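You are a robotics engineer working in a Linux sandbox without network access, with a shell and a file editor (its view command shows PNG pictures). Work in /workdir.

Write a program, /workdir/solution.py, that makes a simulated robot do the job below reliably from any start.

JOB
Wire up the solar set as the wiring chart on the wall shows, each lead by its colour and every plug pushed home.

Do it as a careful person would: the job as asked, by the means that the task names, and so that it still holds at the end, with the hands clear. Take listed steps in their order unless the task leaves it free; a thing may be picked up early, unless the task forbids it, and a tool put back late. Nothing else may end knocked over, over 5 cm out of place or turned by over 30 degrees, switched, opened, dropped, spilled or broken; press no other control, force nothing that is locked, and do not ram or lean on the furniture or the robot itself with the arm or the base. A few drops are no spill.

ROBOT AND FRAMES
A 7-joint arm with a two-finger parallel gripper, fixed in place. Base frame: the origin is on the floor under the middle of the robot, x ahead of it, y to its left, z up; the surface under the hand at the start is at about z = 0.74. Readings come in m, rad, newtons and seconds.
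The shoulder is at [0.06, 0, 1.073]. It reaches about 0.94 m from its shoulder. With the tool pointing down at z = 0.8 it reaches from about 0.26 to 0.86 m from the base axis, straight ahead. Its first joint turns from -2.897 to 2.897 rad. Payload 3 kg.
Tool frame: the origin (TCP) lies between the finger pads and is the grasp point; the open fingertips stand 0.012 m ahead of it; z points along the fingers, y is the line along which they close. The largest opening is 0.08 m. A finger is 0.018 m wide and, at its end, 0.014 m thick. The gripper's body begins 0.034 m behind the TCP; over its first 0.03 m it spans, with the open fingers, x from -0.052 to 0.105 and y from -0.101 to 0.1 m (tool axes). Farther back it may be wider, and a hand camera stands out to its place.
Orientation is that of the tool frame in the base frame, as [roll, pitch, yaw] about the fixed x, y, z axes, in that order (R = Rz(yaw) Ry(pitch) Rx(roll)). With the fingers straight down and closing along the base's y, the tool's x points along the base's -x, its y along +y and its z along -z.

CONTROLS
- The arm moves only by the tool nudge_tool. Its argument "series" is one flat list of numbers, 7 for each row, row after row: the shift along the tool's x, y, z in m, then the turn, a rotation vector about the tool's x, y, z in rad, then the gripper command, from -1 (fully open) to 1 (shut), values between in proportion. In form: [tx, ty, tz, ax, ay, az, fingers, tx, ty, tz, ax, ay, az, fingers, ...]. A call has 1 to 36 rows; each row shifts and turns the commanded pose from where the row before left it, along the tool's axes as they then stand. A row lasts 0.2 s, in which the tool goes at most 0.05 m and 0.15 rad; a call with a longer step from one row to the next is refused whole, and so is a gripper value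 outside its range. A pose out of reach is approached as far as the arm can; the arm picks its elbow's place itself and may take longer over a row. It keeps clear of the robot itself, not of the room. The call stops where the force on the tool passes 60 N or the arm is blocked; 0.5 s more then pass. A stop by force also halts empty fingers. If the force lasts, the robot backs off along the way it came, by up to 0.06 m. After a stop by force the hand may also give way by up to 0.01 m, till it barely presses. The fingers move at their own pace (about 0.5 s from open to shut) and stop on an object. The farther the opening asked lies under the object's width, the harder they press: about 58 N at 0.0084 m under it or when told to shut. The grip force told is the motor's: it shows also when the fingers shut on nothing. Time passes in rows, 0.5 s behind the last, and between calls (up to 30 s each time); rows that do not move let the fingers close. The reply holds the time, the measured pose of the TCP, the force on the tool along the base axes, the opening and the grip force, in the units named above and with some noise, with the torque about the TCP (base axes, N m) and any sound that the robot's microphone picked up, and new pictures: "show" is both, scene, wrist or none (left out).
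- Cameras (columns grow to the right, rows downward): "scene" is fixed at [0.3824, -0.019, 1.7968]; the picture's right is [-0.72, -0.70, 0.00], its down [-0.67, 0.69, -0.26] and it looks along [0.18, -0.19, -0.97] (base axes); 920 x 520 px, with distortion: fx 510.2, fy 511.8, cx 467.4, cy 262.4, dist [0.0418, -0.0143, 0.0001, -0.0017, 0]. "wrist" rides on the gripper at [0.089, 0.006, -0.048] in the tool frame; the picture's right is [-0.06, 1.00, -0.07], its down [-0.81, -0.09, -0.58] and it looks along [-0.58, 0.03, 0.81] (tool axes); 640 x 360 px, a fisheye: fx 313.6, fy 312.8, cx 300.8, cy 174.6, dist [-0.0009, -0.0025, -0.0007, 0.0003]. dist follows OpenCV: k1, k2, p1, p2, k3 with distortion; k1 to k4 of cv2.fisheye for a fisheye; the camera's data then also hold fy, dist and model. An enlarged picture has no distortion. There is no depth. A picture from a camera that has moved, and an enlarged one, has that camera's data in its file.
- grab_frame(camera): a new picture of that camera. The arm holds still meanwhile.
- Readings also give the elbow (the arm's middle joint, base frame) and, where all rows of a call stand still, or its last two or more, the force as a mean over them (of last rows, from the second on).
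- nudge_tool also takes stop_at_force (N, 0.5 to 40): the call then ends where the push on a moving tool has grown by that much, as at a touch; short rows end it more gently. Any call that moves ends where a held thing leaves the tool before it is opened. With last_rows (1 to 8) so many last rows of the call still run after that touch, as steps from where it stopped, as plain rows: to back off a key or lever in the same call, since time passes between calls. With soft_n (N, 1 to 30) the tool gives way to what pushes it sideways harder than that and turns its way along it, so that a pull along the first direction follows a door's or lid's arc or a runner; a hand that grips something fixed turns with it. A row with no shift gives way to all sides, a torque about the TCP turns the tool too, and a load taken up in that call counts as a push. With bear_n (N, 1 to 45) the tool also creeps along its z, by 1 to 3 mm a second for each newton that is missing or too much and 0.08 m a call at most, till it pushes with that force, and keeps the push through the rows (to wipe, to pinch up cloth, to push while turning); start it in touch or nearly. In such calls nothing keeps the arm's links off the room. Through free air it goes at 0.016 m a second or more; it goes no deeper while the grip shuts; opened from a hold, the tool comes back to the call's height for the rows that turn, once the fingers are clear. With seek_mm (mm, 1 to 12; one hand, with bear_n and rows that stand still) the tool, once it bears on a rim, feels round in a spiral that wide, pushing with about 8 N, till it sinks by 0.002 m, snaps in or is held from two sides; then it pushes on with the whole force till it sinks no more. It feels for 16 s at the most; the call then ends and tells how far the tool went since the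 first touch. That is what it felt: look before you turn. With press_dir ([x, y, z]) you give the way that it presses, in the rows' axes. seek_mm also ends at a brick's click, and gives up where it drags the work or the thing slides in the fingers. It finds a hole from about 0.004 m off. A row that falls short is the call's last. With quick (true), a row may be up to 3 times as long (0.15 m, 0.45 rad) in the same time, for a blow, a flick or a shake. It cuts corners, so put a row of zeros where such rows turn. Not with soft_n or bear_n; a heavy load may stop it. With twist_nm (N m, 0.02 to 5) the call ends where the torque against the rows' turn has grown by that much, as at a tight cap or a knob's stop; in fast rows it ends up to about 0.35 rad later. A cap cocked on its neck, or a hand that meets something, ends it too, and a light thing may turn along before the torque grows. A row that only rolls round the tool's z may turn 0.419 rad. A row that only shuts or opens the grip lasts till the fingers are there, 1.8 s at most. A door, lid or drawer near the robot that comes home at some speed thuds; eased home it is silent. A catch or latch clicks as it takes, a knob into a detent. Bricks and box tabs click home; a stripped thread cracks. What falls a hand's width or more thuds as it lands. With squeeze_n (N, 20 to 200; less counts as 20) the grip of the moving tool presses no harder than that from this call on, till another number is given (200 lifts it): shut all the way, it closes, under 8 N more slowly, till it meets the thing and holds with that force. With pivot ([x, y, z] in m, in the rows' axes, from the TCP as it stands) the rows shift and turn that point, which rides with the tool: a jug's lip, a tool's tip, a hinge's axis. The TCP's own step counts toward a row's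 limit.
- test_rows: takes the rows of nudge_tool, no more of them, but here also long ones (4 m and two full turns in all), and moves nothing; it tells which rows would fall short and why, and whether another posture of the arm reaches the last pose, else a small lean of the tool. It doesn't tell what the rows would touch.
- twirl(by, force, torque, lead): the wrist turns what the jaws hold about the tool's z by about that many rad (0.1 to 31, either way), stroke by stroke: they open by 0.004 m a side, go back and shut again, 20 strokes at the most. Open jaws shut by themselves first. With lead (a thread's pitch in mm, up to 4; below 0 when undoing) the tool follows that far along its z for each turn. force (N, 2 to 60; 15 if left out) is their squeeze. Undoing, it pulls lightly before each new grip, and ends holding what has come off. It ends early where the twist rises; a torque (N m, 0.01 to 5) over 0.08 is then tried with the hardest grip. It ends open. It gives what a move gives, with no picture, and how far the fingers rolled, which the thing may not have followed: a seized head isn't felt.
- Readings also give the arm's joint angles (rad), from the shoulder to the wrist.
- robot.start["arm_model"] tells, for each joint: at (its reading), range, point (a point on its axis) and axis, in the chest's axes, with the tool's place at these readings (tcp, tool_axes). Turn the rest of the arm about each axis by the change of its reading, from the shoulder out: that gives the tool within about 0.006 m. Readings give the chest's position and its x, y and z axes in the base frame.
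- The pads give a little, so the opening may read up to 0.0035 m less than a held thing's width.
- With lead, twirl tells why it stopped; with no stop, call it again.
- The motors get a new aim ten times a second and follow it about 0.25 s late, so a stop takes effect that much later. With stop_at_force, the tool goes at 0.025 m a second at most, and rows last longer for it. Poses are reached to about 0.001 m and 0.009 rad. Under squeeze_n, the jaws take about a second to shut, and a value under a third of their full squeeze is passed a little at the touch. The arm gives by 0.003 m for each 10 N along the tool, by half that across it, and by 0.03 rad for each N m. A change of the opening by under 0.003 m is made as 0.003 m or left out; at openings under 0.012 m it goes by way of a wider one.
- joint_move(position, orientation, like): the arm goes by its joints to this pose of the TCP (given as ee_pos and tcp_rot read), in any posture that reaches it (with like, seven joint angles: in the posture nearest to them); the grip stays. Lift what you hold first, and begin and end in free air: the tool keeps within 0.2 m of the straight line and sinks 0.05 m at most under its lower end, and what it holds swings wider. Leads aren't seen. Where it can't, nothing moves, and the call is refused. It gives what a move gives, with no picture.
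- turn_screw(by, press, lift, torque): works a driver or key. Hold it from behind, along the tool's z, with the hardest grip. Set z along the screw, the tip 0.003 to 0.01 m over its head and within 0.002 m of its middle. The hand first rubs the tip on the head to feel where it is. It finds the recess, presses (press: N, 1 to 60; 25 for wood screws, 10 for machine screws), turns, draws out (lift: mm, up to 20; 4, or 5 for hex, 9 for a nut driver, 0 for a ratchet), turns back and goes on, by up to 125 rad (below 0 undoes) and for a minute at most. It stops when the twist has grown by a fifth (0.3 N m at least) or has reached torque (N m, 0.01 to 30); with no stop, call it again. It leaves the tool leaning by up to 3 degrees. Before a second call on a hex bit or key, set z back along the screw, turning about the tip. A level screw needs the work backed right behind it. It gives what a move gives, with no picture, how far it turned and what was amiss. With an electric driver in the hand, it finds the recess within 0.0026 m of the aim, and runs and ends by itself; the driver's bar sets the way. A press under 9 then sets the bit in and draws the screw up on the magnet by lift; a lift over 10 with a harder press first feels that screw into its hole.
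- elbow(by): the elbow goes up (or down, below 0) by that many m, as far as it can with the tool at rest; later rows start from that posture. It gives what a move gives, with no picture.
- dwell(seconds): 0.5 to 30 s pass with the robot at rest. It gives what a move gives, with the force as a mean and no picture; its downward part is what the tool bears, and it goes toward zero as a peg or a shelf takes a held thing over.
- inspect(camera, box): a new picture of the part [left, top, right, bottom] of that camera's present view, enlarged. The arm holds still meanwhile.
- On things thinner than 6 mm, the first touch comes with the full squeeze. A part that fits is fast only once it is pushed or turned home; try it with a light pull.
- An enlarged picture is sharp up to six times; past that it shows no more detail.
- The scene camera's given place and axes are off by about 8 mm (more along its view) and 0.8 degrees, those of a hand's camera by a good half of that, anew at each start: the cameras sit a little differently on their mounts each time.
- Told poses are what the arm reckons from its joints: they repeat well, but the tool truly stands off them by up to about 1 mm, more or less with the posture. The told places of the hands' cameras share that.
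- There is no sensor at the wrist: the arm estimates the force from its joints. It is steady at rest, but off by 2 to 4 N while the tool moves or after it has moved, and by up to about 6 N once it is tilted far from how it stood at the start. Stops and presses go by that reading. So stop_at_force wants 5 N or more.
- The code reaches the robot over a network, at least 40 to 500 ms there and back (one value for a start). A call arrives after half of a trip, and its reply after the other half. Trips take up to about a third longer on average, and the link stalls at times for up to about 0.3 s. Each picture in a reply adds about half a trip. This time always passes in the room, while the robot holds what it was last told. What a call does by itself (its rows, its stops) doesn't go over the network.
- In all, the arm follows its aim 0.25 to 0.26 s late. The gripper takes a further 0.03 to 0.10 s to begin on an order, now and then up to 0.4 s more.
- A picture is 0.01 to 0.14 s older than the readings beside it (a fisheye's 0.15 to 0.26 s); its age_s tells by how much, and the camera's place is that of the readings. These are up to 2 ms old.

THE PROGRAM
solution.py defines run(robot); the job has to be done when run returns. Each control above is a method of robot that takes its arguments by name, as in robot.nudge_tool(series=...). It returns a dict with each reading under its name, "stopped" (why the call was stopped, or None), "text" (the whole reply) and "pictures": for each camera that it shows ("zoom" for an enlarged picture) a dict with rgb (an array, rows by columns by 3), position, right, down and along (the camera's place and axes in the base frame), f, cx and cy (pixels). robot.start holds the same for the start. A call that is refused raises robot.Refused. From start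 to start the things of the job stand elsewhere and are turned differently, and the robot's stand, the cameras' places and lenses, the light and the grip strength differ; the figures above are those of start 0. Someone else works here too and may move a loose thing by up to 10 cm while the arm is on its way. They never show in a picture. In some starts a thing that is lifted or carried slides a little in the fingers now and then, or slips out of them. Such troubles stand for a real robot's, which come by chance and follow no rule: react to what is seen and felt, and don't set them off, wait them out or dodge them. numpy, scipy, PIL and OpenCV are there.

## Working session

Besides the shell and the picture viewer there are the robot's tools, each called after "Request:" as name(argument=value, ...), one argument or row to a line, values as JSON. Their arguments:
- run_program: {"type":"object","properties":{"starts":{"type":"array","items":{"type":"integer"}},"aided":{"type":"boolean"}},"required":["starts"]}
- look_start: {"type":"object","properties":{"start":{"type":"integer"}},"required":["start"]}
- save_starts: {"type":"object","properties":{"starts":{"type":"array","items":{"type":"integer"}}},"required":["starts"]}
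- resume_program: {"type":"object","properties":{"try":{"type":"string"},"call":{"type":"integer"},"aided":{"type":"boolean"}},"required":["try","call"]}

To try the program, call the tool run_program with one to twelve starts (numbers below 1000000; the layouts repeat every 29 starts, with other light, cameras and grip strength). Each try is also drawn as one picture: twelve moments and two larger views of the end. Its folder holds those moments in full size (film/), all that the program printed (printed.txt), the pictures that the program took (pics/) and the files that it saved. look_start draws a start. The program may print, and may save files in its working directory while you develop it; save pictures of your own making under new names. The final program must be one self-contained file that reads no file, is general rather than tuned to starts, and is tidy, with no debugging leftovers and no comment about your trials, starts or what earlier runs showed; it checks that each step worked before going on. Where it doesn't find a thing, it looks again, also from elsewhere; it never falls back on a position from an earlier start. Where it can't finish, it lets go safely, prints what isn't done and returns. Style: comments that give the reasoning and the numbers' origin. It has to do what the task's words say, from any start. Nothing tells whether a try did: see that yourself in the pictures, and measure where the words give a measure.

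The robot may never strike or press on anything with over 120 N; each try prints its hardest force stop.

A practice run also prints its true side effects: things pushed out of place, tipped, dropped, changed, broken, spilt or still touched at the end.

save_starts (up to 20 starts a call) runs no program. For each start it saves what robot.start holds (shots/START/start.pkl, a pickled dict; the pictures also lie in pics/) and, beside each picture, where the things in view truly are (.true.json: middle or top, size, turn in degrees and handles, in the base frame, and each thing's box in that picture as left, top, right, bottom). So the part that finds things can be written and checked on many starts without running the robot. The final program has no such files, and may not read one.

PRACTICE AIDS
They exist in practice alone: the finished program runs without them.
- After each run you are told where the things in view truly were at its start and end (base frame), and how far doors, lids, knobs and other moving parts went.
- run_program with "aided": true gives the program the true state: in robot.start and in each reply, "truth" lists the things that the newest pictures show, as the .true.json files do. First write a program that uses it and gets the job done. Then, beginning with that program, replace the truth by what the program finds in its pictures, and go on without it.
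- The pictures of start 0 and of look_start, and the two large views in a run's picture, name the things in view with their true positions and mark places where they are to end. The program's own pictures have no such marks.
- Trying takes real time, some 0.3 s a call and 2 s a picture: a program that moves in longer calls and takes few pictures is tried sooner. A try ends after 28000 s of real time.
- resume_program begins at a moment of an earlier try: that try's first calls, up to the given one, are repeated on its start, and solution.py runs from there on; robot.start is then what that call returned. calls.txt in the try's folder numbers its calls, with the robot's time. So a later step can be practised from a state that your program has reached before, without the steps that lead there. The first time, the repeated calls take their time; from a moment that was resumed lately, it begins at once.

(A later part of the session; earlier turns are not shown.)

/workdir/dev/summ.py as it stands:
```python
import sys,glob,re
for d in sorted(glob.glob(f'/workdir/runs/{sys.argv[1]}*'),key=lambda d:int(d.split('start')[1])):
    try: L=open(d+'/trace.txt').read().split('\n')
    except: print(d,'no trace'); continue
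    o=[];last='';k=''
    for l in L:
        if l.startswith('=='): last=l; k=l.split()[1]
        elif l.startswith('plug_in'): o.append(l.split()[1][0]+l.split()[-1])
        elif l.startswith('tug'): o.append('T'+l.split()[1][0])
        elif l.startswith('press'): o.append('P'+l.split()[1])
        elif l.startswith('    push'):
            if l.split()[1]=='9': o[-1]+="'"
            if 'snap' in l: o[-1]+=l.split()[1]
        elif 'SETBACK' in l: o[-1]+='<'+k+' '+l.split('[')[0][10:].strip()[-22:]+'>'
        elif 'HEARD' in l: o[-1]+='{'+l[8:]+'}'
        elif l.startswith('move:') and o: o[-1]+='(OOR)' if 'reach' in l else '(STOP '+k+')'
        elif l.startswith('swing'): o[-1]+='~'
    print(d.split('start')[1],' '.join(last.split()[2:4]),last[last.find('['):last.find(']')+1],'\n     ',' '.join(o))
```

Request:
run_program(
  starts=[0,8,11,15,16,18,23,25,28],
)

```text
start 0: the program ran to its end; ended at 558 s after 355 calls; force stops 0; side effects: none; picture: runs/015_start0/film.png
truly, at the start (base frame, m): yellow lead middle [0.425, 0.013, 0.742]; yellow plug middle [0.476, 0.2, 0.746], turned -97.0 degrees; yellow plug middle [0.582, -0.084, 0.746], turned -52.0 degrees; red lead middle [0.482, -0.335, 0.742]; red plug middle [0.512, -0.544, 0.746], turned -129.0 degrees; red plug middle [0.668, -0.255, 0.746], turned -113.0 degrees; white lead middle [0.545, -0.457, 0.742]; white plug middle [0.579, -0.343, 0.746], turned -74.0 degrees; white plug middle [0.637, -0.484, 0.746], turned -18.0 degrees; green lead middle [0.468, 0.002, 0.742]; green plug middle [0.534, -0.015, 0.746], turned -20.0 degrees; green plug middle [0.529, 0.12, 0.746], turned -42.0 degrees
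truly, at the end (base frame, m): yellow lead middle [0.493, 0.007, 0.752]; yellow plug middle [0.601, 0.176, 0.779], turned -84.0 degrees; yellow plug middle [0.63, -0.088, 0.778], turned -83.0 degrees; red lead middle [0.532, -0.365, 0.753]; red plug middle [0.675, -0.48, 0.778], turned -83.0 degrees; red plug middle [0.645, -0.216, 0.778], turned -84.0 degrees; white lead middle [0.541, -0.06, 0.762]; white plug middle [0.618, 0.022, 0.778], turned -84.0 degrees; white plug middle [0.635, -0.131, 0.779], turned -83.0 degrees; green lead middle [0.566, -0.253, 0.764]; green plug middle [0.658, -0.326, 0.778], turned -83.0 degrees; green plug middle [0.64, -0.173, 0.778], turned -84.0 degrees
home 8 fails 0

start 8: the program ran to its end; ended at 586 s after 320 calls; force stops 0; side effects: none; picture: runs/015_start8/film.png
truly, at the start (base frame, m): yellow lead middle [0.422, 0.358, 0.739]; yellow plug middle [0.281, 0.571, 0.743], turned 11.0 degrees; yellow plug middle [0.605, 0.365, 0.743], turned -23.0 degrees; red lead middle [0.697, 0.127, 0.739]; red plug middle [0.893, 0.14, 0.743], turned -50.0 degrees; red plug middle [0.669, 0.287, 0.743], turned -55.0 degrees; white lead middle [0.734, 0.097, 0.741]; white plug middle [0.67, 0.208, 0.743], turned 11.0 degrees; white plug middle [0.84, 0.149, 0.743], turned -16.0 degrees; green lead middle [0.406, 0.466, 0.739]; green plug middle [0.532, 0.405, 0.743], turned -79.0 degrees; green plug middle [0.407, 0.609, 0.743], turned -34.0 degrees
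truly, at the end (base frame, m): yellow lead middle [0.441, 0.471, 0.75]; yellow plug middle [0.439, 0.652, 0.775], turned -45.0 degrees; yellow plug middle [0.626, 0.464, 0.775], turned -45.0 degrees; red lead middle [0.727, 0.186, 0.75]; red plug middle [0.904, 0.184, 0.775], turned -46.0 degrees; red plug middle [0.717, 0.372, 0.775], turned -45.0 degrees; white lead middle [0.54, 0.428, 0.768]; white plug middle [0.656, 0.433, 0.775], turned 135.0 degrees; white plug middle [0.548, 0.541, 0.776], turned 136.0 degrees; green lead middle [0.679, 0.288, 0.763]; green plug middle [0.795, 0.294, 0.775], turned -45.0 degrees; green plug middle [0.686, 0.402, 0.776], turned -46.0 degrees
home 8 fails 0

start 11: the program ran to its end; ended at 942 s after 525 calls; force stops 0; side effects: none; picture: runs/015_start11/film.png
truly, at the start (base frame, m): yellow lead middle [0.353, 0.464, 0.748]; yellow plug middle [0.329, 0.602, 0.752], turned -87.0 degrees; yellow plug middle [0.596, 0.36, 0.752], turned -107.0 degrees; red lead middle [0.634, 0.21, 0.749]; red plug middle [0.837, 0.074, 0.752], turned -82.0 degrees; red plug middle [0.617, 0.398, 0.752], turned -100.0 degrees; white lead middle [0.705, 0.174, 0.748]; white plug middle [0.756, 0.29, 0.752], turned -68.0 degrees; white plug middle [0.803, 0.136, 0.752], turned -58.0 degrees; green lead middle [0.447, 0.416, 0.748]; green plug middle [0.517, 0.459, 0.752], turned 17.0 degrees; green plug middle [0.385, 0.542, 0.752], turned -5.0 degrees
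truly, at the end (base frame, m): yellow lead middle [0.493, 0.427, 0.759]; yellow plug middle [0.447, 0.63, 0.787], turned -47.0 degrees; yellow plug middle [0.626, 0.443, 0.787], turned -46.0 degrees; red lead middle [0.706, 0.182, 0.759]; red plug middle [0.899, 0.15, 0.787], turned -47.0 degrees; red plug middle [0.723, 0.34, 0.787], turned -48.0 degrees; white lead middle [0.569, 0.4, 0.771]; white plug middle [0.555, 0.519, 0.788], turned -47.0 degrees; white plug middle [0.659, 0.409, 0.788], turned -47.0 degrees; green lead middle [0.671, 0.292, 0.784]; green plug middle [0.793, 0.264, 0.787], turned -49.0 degrees; green plug middle [0.691, 0.374, 0.788], turned 132.0 degrees
home 8 fails 1

start 15: the program ran to its end; ended at 905 s after 604 calls; force stops 4, the hardest at 104 N; side effects: none; picture: runs/015_start15/film.png
truly, at the start (base frame, m): yellow lead middle [0.091, 0.461, 0.749]; yellow plug middle [-0.09, 0.541, 0.753], turned 16.0 degrees; yellow plug middle [0.228, 0.629, 0.753], turned 1.0 degrees; red lead middle [0.545, 0.447, 0.75]; red plug middle [0.681, 0.59, 0.753], turned 34.0 degrees; red plug middle [0.277, 0.445, 0.753], turned 75.0 degrees; white lead middle [0.412, 0.522, 0.75]; white plug middle [0.344, 0.61, 0.753], turned -19.0 degrees; white plug middle [0.517, 0.597, 0.753], turned -13.0 degrees; green lead middle [0.073, 0.526, 0.75]; green plug middle [0.064, 0.613, 0.753], turned 70.0 degrees; green plug middle [-0.039, 0.551, 0.753], turned 29.0 degrees
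truly, at the end (base frame, m): yellow lead middle [0.086, 0.558, 0.76]; yellow plug middle [-0.068, 0.676, 0.786], turned -3.0 degrees; yellow plug middle [0.198, 0.665, 0.785], turned -3.0 degrees; red lead middle [0.404, 0.546, 0.766]; red plug middle [0.592, 0.651, 0.786], turned -2.0 degrees; red plug middle [0.326, 0.66, 0.785], turned -3.0 degrees; white lead middle [0.109, 0.491, 0.75]; white plug middle [0.109, 0.58, 0.753], turned -65.0 degrees; white plug middle [0.233, 0.519, 0.753], turned -41.0 degrees; green lead middle [0.335, 0.582, 0.769]; green plug middle [0.437, 0.657, 0.786], turned -2.0 degrees; green plug middle [0.284, 0.662, 0.785], turned -2.0 degrees
home 6 fails 7

start 16: the program ran to its end; ended at 1111 s after 542 calls; force stops 0; side effects: none; picture: runs/015_start16/film.png
truly, at the start (base frame, m): yellow lead middle [0.353, 0.398, 0.752]; yellow plug middle [0.222, 0.591, 0.756], turned 0.0 degrees; yellow plug middle [0.555, 0.427, 0.756], turned -48.0 degrees; red lead middle [0.704, 0.194, 0.752]; red plug middle [0.929, 0.127, 0.756], turned -82.0 degrees; red plug middle [0.682, 0.388, 0.756], turned -54.0 degrees; white lead middle [0.704, 0.178, 0.755]; white plug middle [0.7, 0.246, 0.756], turned -72.0 degrees; white plug middle [0.84, 0.2, 0.756], turned -51.0 degrees; green lead middle [0.373, 0.545, 0.753]; green plug middle [0.497, 0.55, 0.756], turned -39.0 degrees; green plug middle [0.353, 0.667, 0.756], turned -39.0 degrees
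truly, at the end (base frame, m): yellow lead middle [0.423, 0.468, 0.762]; yellow plug middle [0.382, 0.661, 0.787], turned -40.0 degrees; yellow plug middle [0.586, 0.487, 0.788], turned -40.0 degrees; red lead middle [0.703, 0.224, 0.762]; red plug middle [0.886, 0.234, 0.787], turned -39.0 degrees; red plug middle [0.681, 0.406, 0.787], turned -41.0 degrees; white lead middle [0.503, 0.448, 0.773]; white plug middle [0.5, 0.559, 0.787], turned -40.0 degrees; white plug middle [0.618, 0.46, 0.787], turned -39.0 degrees; green lead middle [0.662, 0.315, 0.773]; green plug middle [0.767, 0.334, 0.787], turned -40.0 degrees; green plug middle [0.649, 0.433, 0.788], turned -40.0 degrees
home 8 fails 3

start 18: the program ran to its end; ended at 674 s after 416 calls; force stops 0; side effects: none; picture: runs/015_start18/film.png
truly, at the start (base frame, m): yellow lead middle [0.634, 0.385, 0.744]; yellow plug middle [0.5, 0.446, 0.748], turned -43.0 degrees; yellow plug middle [0.803, 0.352, 0.748], turned 16.0 degrees; red lead middle [0.586, 0.034, 0.74]; red plug middle [0.754, -0.043, 0.748], turned -43.0 degrees; red plug middle [0.549, 0.287, 0.748], turned -16.0 degrees; white lead middle [0.569, 0.196, 0.745]; white plug middle [0.64, 0.314, 0.748], turned -74.0 degrees; white plug middle [0.654, 0.131, 0.748], turned -89.0 degrees; green lead middle [0.396, 0.351, 0.745]; green plug middle [0.498, 0.296, 0.748], turned -57.0 degrees; green plug middle [0.435, 0.482, 0.748], turned -56.0 degrees; camping cup middle [0.175, 0.644, 0.779], turned -32.0 degrees; camping cup middle [0.097, 0.564, 0.779], turned -45.0 degrees; camping bowl middle [0.274, 0.684, 0.767], turned -81.0 degrees
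truly, at the end (base frame, m): yellow lead middle [0.429, 0.42, 0.757]; yellow plug middle [0.428, 0.559, 0.78], turned -47.0 degrees; yellow plug middle [0.611, 0.365, 0.782], turned -46.0 degrees; red lead middle [0.685, 0.15, 0.756]; red plug middle [0.882, 0.08, 0.78], turned -47.0 degrees; red plug middle [0.698, 0.273, 0.78], turned -48.0 degrees; white lead middle [0.541, 0.321, 0.761]; white plug middle [0.534, 0.446, 0.78], turned -46.0 degrees; white plug middle [0.64, 0.334, 0.781], turned -47.0 degrees; green lead middle [0.659, 0.19, 0.762]; green plug middle [0.776, 0.192, 0.78], turned -46.0 degrees; green plug middle [0.668, 0.302, 0.779], turned -46.0 degrees
home 8 fails 1

start 23: the program ran to its end; ended at 543 s after 345 calls; force stops 0; side effects: solar green lead a on the floor; solar green lead b on the floor; picture: runs/015_start23/film.png
truly, at the start (base frame, m): yellow lead middle [0.313, 0.451, 0.745]; yellow plug middle [0.245, 0.603, 0.749], turned -80.0 degrees; yellow plug middle [0.529, 0.464, 0.749], turned -35.0 degrees; red lead middle [0.611, 0.094, 0.744]; red plug middle [0.816, 0.032, 0.749], turned -64.0 degrees; red plug middle [0.607, 0.297, 0.749], turned -37.0 degrees; white lead middle [0.722, 0.119, 0.745]; white plug middle [0.631, 0.23, 0.749], turned 4.0 degrees; white plug middle [0.837, 0.161, 0.749], turned -11.0 degrees; green lead middle [0.437, 0.522, 0.745]; green plug middle [0.562, 0.549, 0.749], turned -19.0 degrees; green plug middle [0.354, 0.641, 0.749], turned 3.0 degrees
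truly, at the end (base frame, m): yellow lead middle [0.383, 0.45, 0.755]; yellow plug middle [0.36, 0.651, 0.781], turned -45.0 degrees; yellow plug middle [0.549, 0.465, 0.781], turned -44.0 degrees; red lead middle [0.641, 0.201, 0.756]; red plug middle [0.832, 0.19, 0.781], turned -44.0 degrees; red plug middle [0.642, 0.375, 0.781], turned -45.0 degrees; white lead middle [0.464, 0.428, 0.766]; white plug middle [0.47, 0.542, 0.781], turned -45.0 degrees; white plug middle [0.58, 0.435, 0.781], turned -44.0 degrees; green lead middle [0.258, 0.118, 0.007]; green plug middle [0.314, 0.253, 0.009], turned -167.0 degrees
home 6 fails 1

start 25: the program ran to its end; ended at 596 s after 388 calls; force stops 0; side effects: none; picture: runs/015_start25/film.png
truly, at the start (base frame, m): 
truly, at the end (base frame, m): yellow lead middle [0.26, 0.465, 0.755]; yellow plug middle [0.264, 0.645, 0.779], turned -42.0 degrees; yellow plug middle [0.461, 0.474, 0.78], turned -41.0 degrees; red lead middle [0.584, 0.189, 0.753]; red plug middle [0.759, 0.209, 0.779], turned -42.0 degrees; red plug middle [0.564, 0.382, 0.78], turned -42.0 degrees; white lead middle [0.38, 0.435, 0.758]; white plug middle [0.381, 0.544, 0.78], turned -42.0 degrees; white plug middle [0.495, 0.443, 0.78], turned -41.0 degrees; green lead middle [0.531, 0.294, 0.765]; green plug middle [0.643, 0.312, 0.78], turned -41.0 degrees; green plug middle [0.53, 0.413, 0.78], turned -42.0 degrees
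home 8 fails 0

start 28: the program ran to its end; ended at 619 s after 381 calls; force stops 0; side effects: none; picture: runs/015_start28/film.png
truly, at the start (base frame, m): yellow lead middle [0.322, 0.415, 0.74]; yellow plug middle [0.303, 0.601, 0.744], turned -63.0 degrees; yellow plug middle [0.525, 0.362, 0.744], turned -48.0 degrees; red lead middle [0.697, 0.255, 0.742]; red plug middle [0.847, 0.122, 0.744], turned -63.0 degrees; red plug middle [0.801, 0.432, 0.744], turned -83.0 degrees; white lead middle [0.63, 0.189, 0.74]; white plug middle [0.689, 0.311, 0.744], turned -80.0 degrees; white plug middle [0.717, 0.12, 0.744], turned -66.0 degrees; green lead middle [0.373, 0.411, 0.74]; green plug middle [0.493, 0.438, 0.744], turned -24.0 degrees; green plug middle [0.297, 0.532, 0.744], turned -3.0 degrees
truly, at the end (base frame, m): yellow lead middle [0.388, 0.443, 0.75]; yellow plug middle [0.366, 0.634, 0.775], turned -45.0 degrees; yellow plug middle [0.555, 0.442, 0.774], turned -43.0 degrees; red lead middle [0.628, 0.194, 0.753]; red plug middle [0.833, 0.168, 0.775], turned -45.0 degrees; red plug middle [0.642, 0.357, 0.774], turned -45.0 degrees; white lead middle [0.692, 0.337, 0.774]; white plug middle [0.699, 0.31, 0.744], turned 49.0 degrees; white plug middle [0.663, 0.282, 0.745], turned 178.0 degrees; green lead middle [0.614, 0.277, 0.769]; green plug middle [0.613, 0.386, 0.775], turned 135.0 degrees; green plug middle [0.723, 0.277, 0.775], turned 135.0 degrees
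home 6 fails 2
```

```bash
cd /workdir/dev; python3 summ.py 015
```

```text
0 t=558 YWYWGRGR [-1.3, -2.2, 0.1, -0.9, -0.2, -0.0, -0.2, -0.4] 
      y2'9 Ty y0'20 r7'20 Tr r5'20 w1'20 Tw w3'20 Tg g6'20 Tg g4'20
8 t=584 YWYWGRGR [-0.6, -0.4, 0.4, 2.1, 0.2, -0.5, -0.9, -0.4] 
      r7'20 r5'20 y0'20 y2'20 Tg g6'20 g4'31 Tw Tw w3'20 w1'20
11 t=940 YWYWGRGR [-0.3, 3.2, 1.7, 4.2, -0.4, 0.4, -0.4, -0.8] 
      r7'20 Tr r5'31 y2'31 Ty y0'20 Tg Tg{snapthud} Tg Tg g4'31 Tg Tw g6'31 Tw<k44 the cord was missed> Tw Tw Tw w3'31 Tw Tw w1'31
15 t=904 Y.Y.GRGR [-0.2, 0.7, 0.6, 0.1, -1.0, 0.1] 
      y0'31 y2<k15  along as the tool got> Ty y2'31 Tr r7'31 r5'31 Tg Tg g6'31 Tg g4'40 Tw<k42  along as the tool got>(STOP k42) Tw<k43 the cord was missed> Tw<k44  along as the tool got>(STOP k44)(STOP k44) Tg<k45 the cord was missed> P0' P2' P4'<k48 e plug did not go home>{pop} P5'<k49 e plug did not go home>{pop} P6' P7' g4'40 Tr r5'31 Tw
16 t=1109 YWYWGRGR [0.7, 4.3, 0.7, 4.4, 0.5, 1.8, 0.6, 0.6] 
      r5'31 y2'40 y0'40 Tr r7'<k24 e plug did not go home> r7'''''<k28 e plug did not go home> Tr r7'<k33 e plug did not go home> Tr Tr r7'31 w1'40 Tw w3'40 Tg g6'40 Tg Tg g4'31
18 t=674 YWYWGRGR [0.4, 1.7, -0.6, 2.4, 2.3, 0.2, -0.5, -0.3] 
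      r7'<k11 e plug did not go home> r7'31 y0'31 Tr r5'40 Ty Ty Ty Ty y2'40 g6'31 Tw w1'31 w3'31 g4'31
23 t=542 YWYW.R.R [-0.3, -1.5, -0.7, 0.0, 0.1, -0.9] 
      r5'20 Tr r7'20 Ty y0'20 Ty y2'20 w1'20(OOR) Tw w3<k35  along as the tool got> Tw w3'20 Tg
25 t=596 YWYWGRGR [0.1, -2.2, -0.8, -0.7, -1.2, -0.7, -1.5, -0.8] 
      Tr r7'20 Tr r5'9 Ty y0'9 Ty y2'9 g6'9 g4'20 Tw Tw w3'20 Tw w1'9
28 t=618 Y.Y.GRGR [-0.3, 1.0, 0.2, 0.8, -0.3, 0.1] 
      y0'20 y2'20 r7'31 Tr Tr r5'20 Tg(STOP k29)<k29 s now the measured one> Tw Tw Tw P6'<k33 e plug did not go home> Tg g4'20 Tg g6'20
```

```bash
cd /workdir/dev; wc -l src/*.py; cat src/10_base.py src/15_dev.py src/20_hand.py
```

```text
  124 src/10_base.py
   14 src/15_dev.py
  152 src/20_hand.py
  139 src/30_bench.py
  202 src/40_sight.py
   54 src/50_room.py
  406 src/60_job.py
 1091 total
import itertools
from dataclasses import dataclass
from functools import partial

import cv2
import numpy as np
from scipy import ndimage
from scipy.optimize import least_squares, linear_sum_assignment, minimize
from scipy.sparse import csgraph
from scipy.spatial import cKDTree
from scipy.spatial.transform import Rotation

AHEAD, LEFT, UP = np.eye(3)
DEG = np.pi / 180


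# ---------------------------------------------------------------- geometry

def unit(v):
    return v / np.linalg.norm(v, axis=-1, keepdims=True)


def wrap(angle):
    return (angle + np.pi) % (2 * np.pi) - np.pi


def turn(vector):
    """The matrix of a rotation vector."""
    return cv2.Rodrigues(np.array(vector, float))[0]


def turn_vector(matrix):
    return Rotation.from_matrix(matrix).as_rotvec()


def level(heading):
    """The level unit vector of a heading."""
    return np.array([np.cos(heading), np.sin(heading), 0.0])


def attitude(heading, tilt, roll=0.0):
    """Tool axes with the camera at the rear: the fingers point down, swung by
    tilt towards the heading and then rolled about it."""
    return turn(heading * UP) @ turn(roll * AHEAD) @ turn(-tilt * LEFT) @ np.diag([-1.0, 1.0, -1.0])


class View:
    """A picture, with its camera's lens, place and axes (right, down, along)."""

    def __init__(self, picture):
        self.rgb = np.asarray(picture["rgb"], np.float32)
        self.place = np.array(picture["position"], float)
        u, _, vt = np.linalg.svd(np.array([picture[k] for k in ("right", "down", "along")], float).T)
        self.axes = u @ vt
        self.focal = np.array([picture["f"], picture.get("fy", picture["f"])], float)
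        self.centre = np.array([picture["cx"], picture["cy"]], float)
        self.dist = picture.get("dist")
        self.fisheye = picture.get("model") == "fisheye"

    def project(self, points):
        x, y, z = np.moveaxis((points - self.place) @ self.axes, -1, 0)
        if self.fisheye:
            radius = np.hypot(x, y) + 1e-12
            angle = np.arctan2(radius, z)
            gain = angle * np.polyval([*self.dist[::-1], 1], angle ** 2) / radius
            a, b = x * gain, y * gain
        else:
            z = np.maximum(z, 1e-3)
            a, b = x / z, y / z
            if self.dist is not None:
                k1, k2, p1, p2, k3 = self.dist
                r2 = np.minimum(a * a + b * b, 2.5)  # the polynomial folds back outside the picture
                gain = np.polyval([k3, k2, k1, 1], r2)
                a, b = (a * gain + 2 * p1 * a * b + p2 * (r2 + 2 * a * a),
                        b * gain + 2 * p2 * a * b + p1 * (r2 + 2 * b * b))
        return np.stack([a, b], -1) * self.focal + self.centre

    def margin(self, points):
        """How many pixels inside the picture the points are."""
        pixels = self.project(points)
        return np.minimum(pixels, np.array(self.rgb.shape[1::-1]) - 1 - pixels).min(-1)

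    def colours(self, grid):
        """The colours seen at a grid of points (rows by columns by 3)."""
        return cv2.remap(self.rgb, self.project(grid).astype(np.float32), None, cv2.INTER_LINEAR)


class Kinematics:
    """The arm's own model, in the base frame."""

    def __init__(self, start):
        model = start["arm_model"]
        chest, axes = np.array(start["chest position"]), np.array(start["chest axes"])
        self.rest = np.array(model["at"])
        self.low, self.high = np.array(model["range"]).T
        self.points = np.array(model["point"]) @ axes + chest
        self.joint_axes = unit(np.array(model["axis"]) @ axes)
        self.tcp = np.array(model["tcp"]) @ axes + chest
        self.tool = (np.array(model["tool_axes"]) @ axes).T

    def forward(self, joints):
        rotation, shift = np.eye(3), np.zeros(3)
        points, axes = np.empty((7, 3)), np.empty((7, 3))
        for i, angle in enumerate(joints - self.rest):
            points[i], axes[i] = rotation @ self.points[i] + shift, rotation @ self.joint_axes[i]
            rotation = rotation @ turn(angle * self.joint_axes[i])
            shift = points[i] - rotation @ self.points[i]
        return rotation @ self.tcp + shift, rotation @ self.tool, points, axes

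    def solve(self, place, axes, swing=0.0):
        """Joint angles for a pose, or None. The search sets out with the elbow
        up (swing 0), out to the right (1) or out to the left (-1)."""
        bearing = np.arctan2(*(place - self.points[0])[1::-1])
        twist = wrap(bearing - np.arctan2(-axes[0, 1], axes[1, 1]))
        joints = np.array([bearing - 0.7 * swing, 0.7, 0.7 * swing, 1.9, -0.9 * swing, 0.7, twist + 0.7 * swing])
        for _ in range(80):
            tcp, tool, points, joint_axes = self.forward(joints)
            error = np.r_[place - tcp, 0.3 * turn_vector(axes @ tool.T)]
            if np.linalg.norm(error) < 5e-4:
                return joints
            jacobian = np.r_[np.cross(joint_axes, tcp - points).T, 0.3 * joint_axes.T]
            step = jacobian.T @ np.linalg.solve(jacobian @ jacobian.T + 5e-4 * np.eye(6), error)
            joints = np.clip(joints + step * min(1, 0.3 / abs(step).max()), self.low + 0.1, self.high - 0.1)
        return None
import pickle, copy, time  #DEV
np.set_printoptions(precision=4, suppress=True, linewidth=200)  #DEV
_kept = [0]  #DEV
def trace(*a): print(*a, file=open("trace.txt", "a"))  #DEV
def _pack(v):  #DEV
    if isinstance(v, View):  #DEV
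        d = dict(v.__dict__); d["rgb"] = cv2.imencode(".png", v.rgb.astype(np.uint8))[1]; return ("View", d)  #DEV
    if isinstance(v, list): return [_pack(x) for x in v]  #DEV
    if hasattr(v, "__dataclass_fields__"): return (type(v).__name__, dict(v.__dict__))  #DEV
    return v  #DEV
def keep(tag, **k):  #DEV
    _kept[0] += 1  #DEV
    pickle.dump({a: _pack(b) for a, b in k.items()}, open(f"k{_kept[0]:03d}_{tag}.pkl", "wb"))  #DEV
    return _kept[0]  #DEV


# ---------------------------------------------------------------- the robot

class Setback(Exception):
    """A step did not work out; the caller makes the hand safe and looks again."""


class Hand:
    """Moves and looks. All poses are in the bench frame, once that is set."""

    def __init__(self, robot):
        self.robot = robot
        self.kinematics = Kinematics(robot.start)
        self.origin, self.frame = np.zeros(3), np.eye(3)
        self.mount_error = np.zeros(6)  # shift and turn of the wrist camera, in tool axes
        self.gap = 0.08  # the opening asked of the fingers
        self.reading = robot.start
        self.heard = ""
        self.aim = self.place, self.axes
        self.lens = View(robot.start["pictures"]["wrist"])
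        self.lens.place = (self.lens.place - self.place) @ self.axes
        self.lens.axes = self.axes.T @ self.lens.axes

    @property
    def place(self):
        return (np.array(self.reading["ee_pos"]) - self.origin) @ self.frame

    @property
    def axes(self):
        return self.frame.T @ Rotation.from_euler("xyz", self.reading["tcp_rot"]).as_matrix()

    @property
    def force(self):
        return np.array(self.reading.get("mean force", self.reading["contact_force"])) @ self.frame

    @property
    def opening(self):
        return self.reading["opening"]

    def shift_frame(self, origin, heading):
        """Goes over to the frame that has this origin and heading in the present one."""
        spin = turn(heading * UP)
        self.origin, self.frame = self.origin + self.frame @ origin, self.frame @ spin
        self.aim = (self.aim[0] - origin) @ spin, spin.T @ self.aim[1]

    def posture(self, place, axes, swing=0.0):
        return self.kinematics.solve(self.origin + self.frame @ place, self.frame @ axes, swing)

    def reaches(self, place, axes):
        return any(self.posture(place, axes, swing) is not None for swing in (0, 1, -1))

    def rows(self, poses, speed):
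        """Rows of 0.2 s that lead from the commanded pose straight through the poses."""
        place, axes = self.aim
        fingers = 1 - self.gap / 0.04
        rows = []
        for goal, goal_axes in poses:
            shift, spin = goal - place, turn_vector(axes.T @ goal_axes)
            count = max(1, int(np.ceil(max(np.linalg.norm(shift) / (0.2 * speed), np.linalg.norm(spin) / 0.12))))
            for _ in range(count):
                rows.append([float(v) for v in (*(shift @ axes / count), *(spin / count), fingers)])
                axes = axes @ turn(spin / count)
            place = goal
        return rows

    def can_follow(self, *poses):
        """Whether the arm gets through the poses from its present posture."""
        series = []
        for (place, axes), (goal, goal_axes) in zip((self.aim, *poses), poses):
            series += [*((goal - place) @ axes), *turn_vector(axes.T @ goal_axes), 0]
        verdict = self.robot.test_rows(series=[float(v) for v in series])["text"]
        if "fall short" in verdict: trace("test_rows:", verdict[:400], self.reading["joint angles"])  #DEV
        return "fall short" not in verdict

    def move(self, *poses, speed=0.2, **options):
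        """Goes through the poses (place, axes). False if the arm stopped or fell short."""
        rows = self.rows(poses, speed)
        for first in range(0, len(rows), 36):
            self.reading = self.robot.nudge_tool(series=sum(rows[first:first + 36], []), **options)
            self.heard += str(self.reading.get("heard", ""))
            if self.reading["stopped"] or "out of reach" in self.reading["text"]:
                "as was asked" in str(self.reading["stopped"]) or trace("move:", self.reading["stopped"], [x for x in self.reading["text"].split("\n") if "reach" in x], self.reading["joint angles"])  #DEV
                self.aim = self.place, self.axes
                return False
        self.aim = poses[-1]
        return True

    def go(self, *poses, **options):
        """A move that has to arrive."""
        if not self.move(*poses, **options):
            raise Setback(self.reading["stopped"] or "a pose is out of reach")

    def nudge(self, shift, **options):
        return self.move((self.aim[0] + shift, self.aim[1]), **options)

    def rest(self):
        """Stands still, which lets the arm settle and gives the force as a mean."""
        self.move(self.aim, self.aim)

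    def settle(self):
        """Takes out the error, up to a few mm, with which the arm has reached its aim."""
        self.rest()
        aim = self.aim
        if self.nudge(aim[0] - self.place):
            self.aim = aim

    def seek(self, direction, force):
        """Bears on a rim with the held part and feels round for the hole."""
        self.reading = self.robot.nudge_tool(series=[0, 0, 0, 0, 0, 0, 1] * 2, bear_n=force, seek_mm=6,
                                             press_dir=(direction @ self.aim[1]).tolist())
        self.heard += str(self.reading.get("heard", ""))
        self.aim = self.place, self.axes

    def set_gap(self, gap):
        self.gap = gap
        self.rest()

    def swing_to(self, place, axes, swing=0.0):
        """Goes by the joints into a fresh posture, which unwinds the wrist. Free air only."""
        like = self.posture(place, axes, swing)
        if like is None:
            return False
        try:
            self.reading = self.robot.joint_move(
                position=(self.origin + self.frame @ place).tolist(),
                orientation=Rotation.from_matrix(self.frame @ axes).as_euler("xyz").tolist(), like=like.tolist())
        except self.robot.Refused:
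            trace("joint_move refused")  #DEV
            return False
        self.aim = self.place, self.axes
        return not self.reading["stopped"]

    def view(self, picture, on_wrist=True):
        view = View(picture)
        view.place, view.axes = (view.place - self.origin) @ self.frame, self.frame.T @ view.axes
        if on_wrist:
            view.place = view.place + self.axes @ self.mount_error[:3]
            view.axes = turn(self.axes @ self.mount_error[3:]) @ view.axes
        return view

    def look(self, camera="wrist"):
        return self.view(self.robot.grab_frame(camera=camera)["pictures"][camera], camera == "wrist")

    def zoom(self, points):
        """An enlarged wrist picture that takes in the points, as far as the camera sees them."""
        size = np.array(self.lens.rgb.shape[1::-1])
        pixels = self.lens.project((points - self.place) @ self.axes - self.mount_error[:3])
        low = np.clip(pixels.min(0), 0, size - 40)
        high = np.clip(pixels.max(0), low + 40, size)
        reply = self.robot.inspect(camera="wrist", box=[int(v) for v in (*low, *high)])
        return self.view(reply["pictures"]["zoom"])
```

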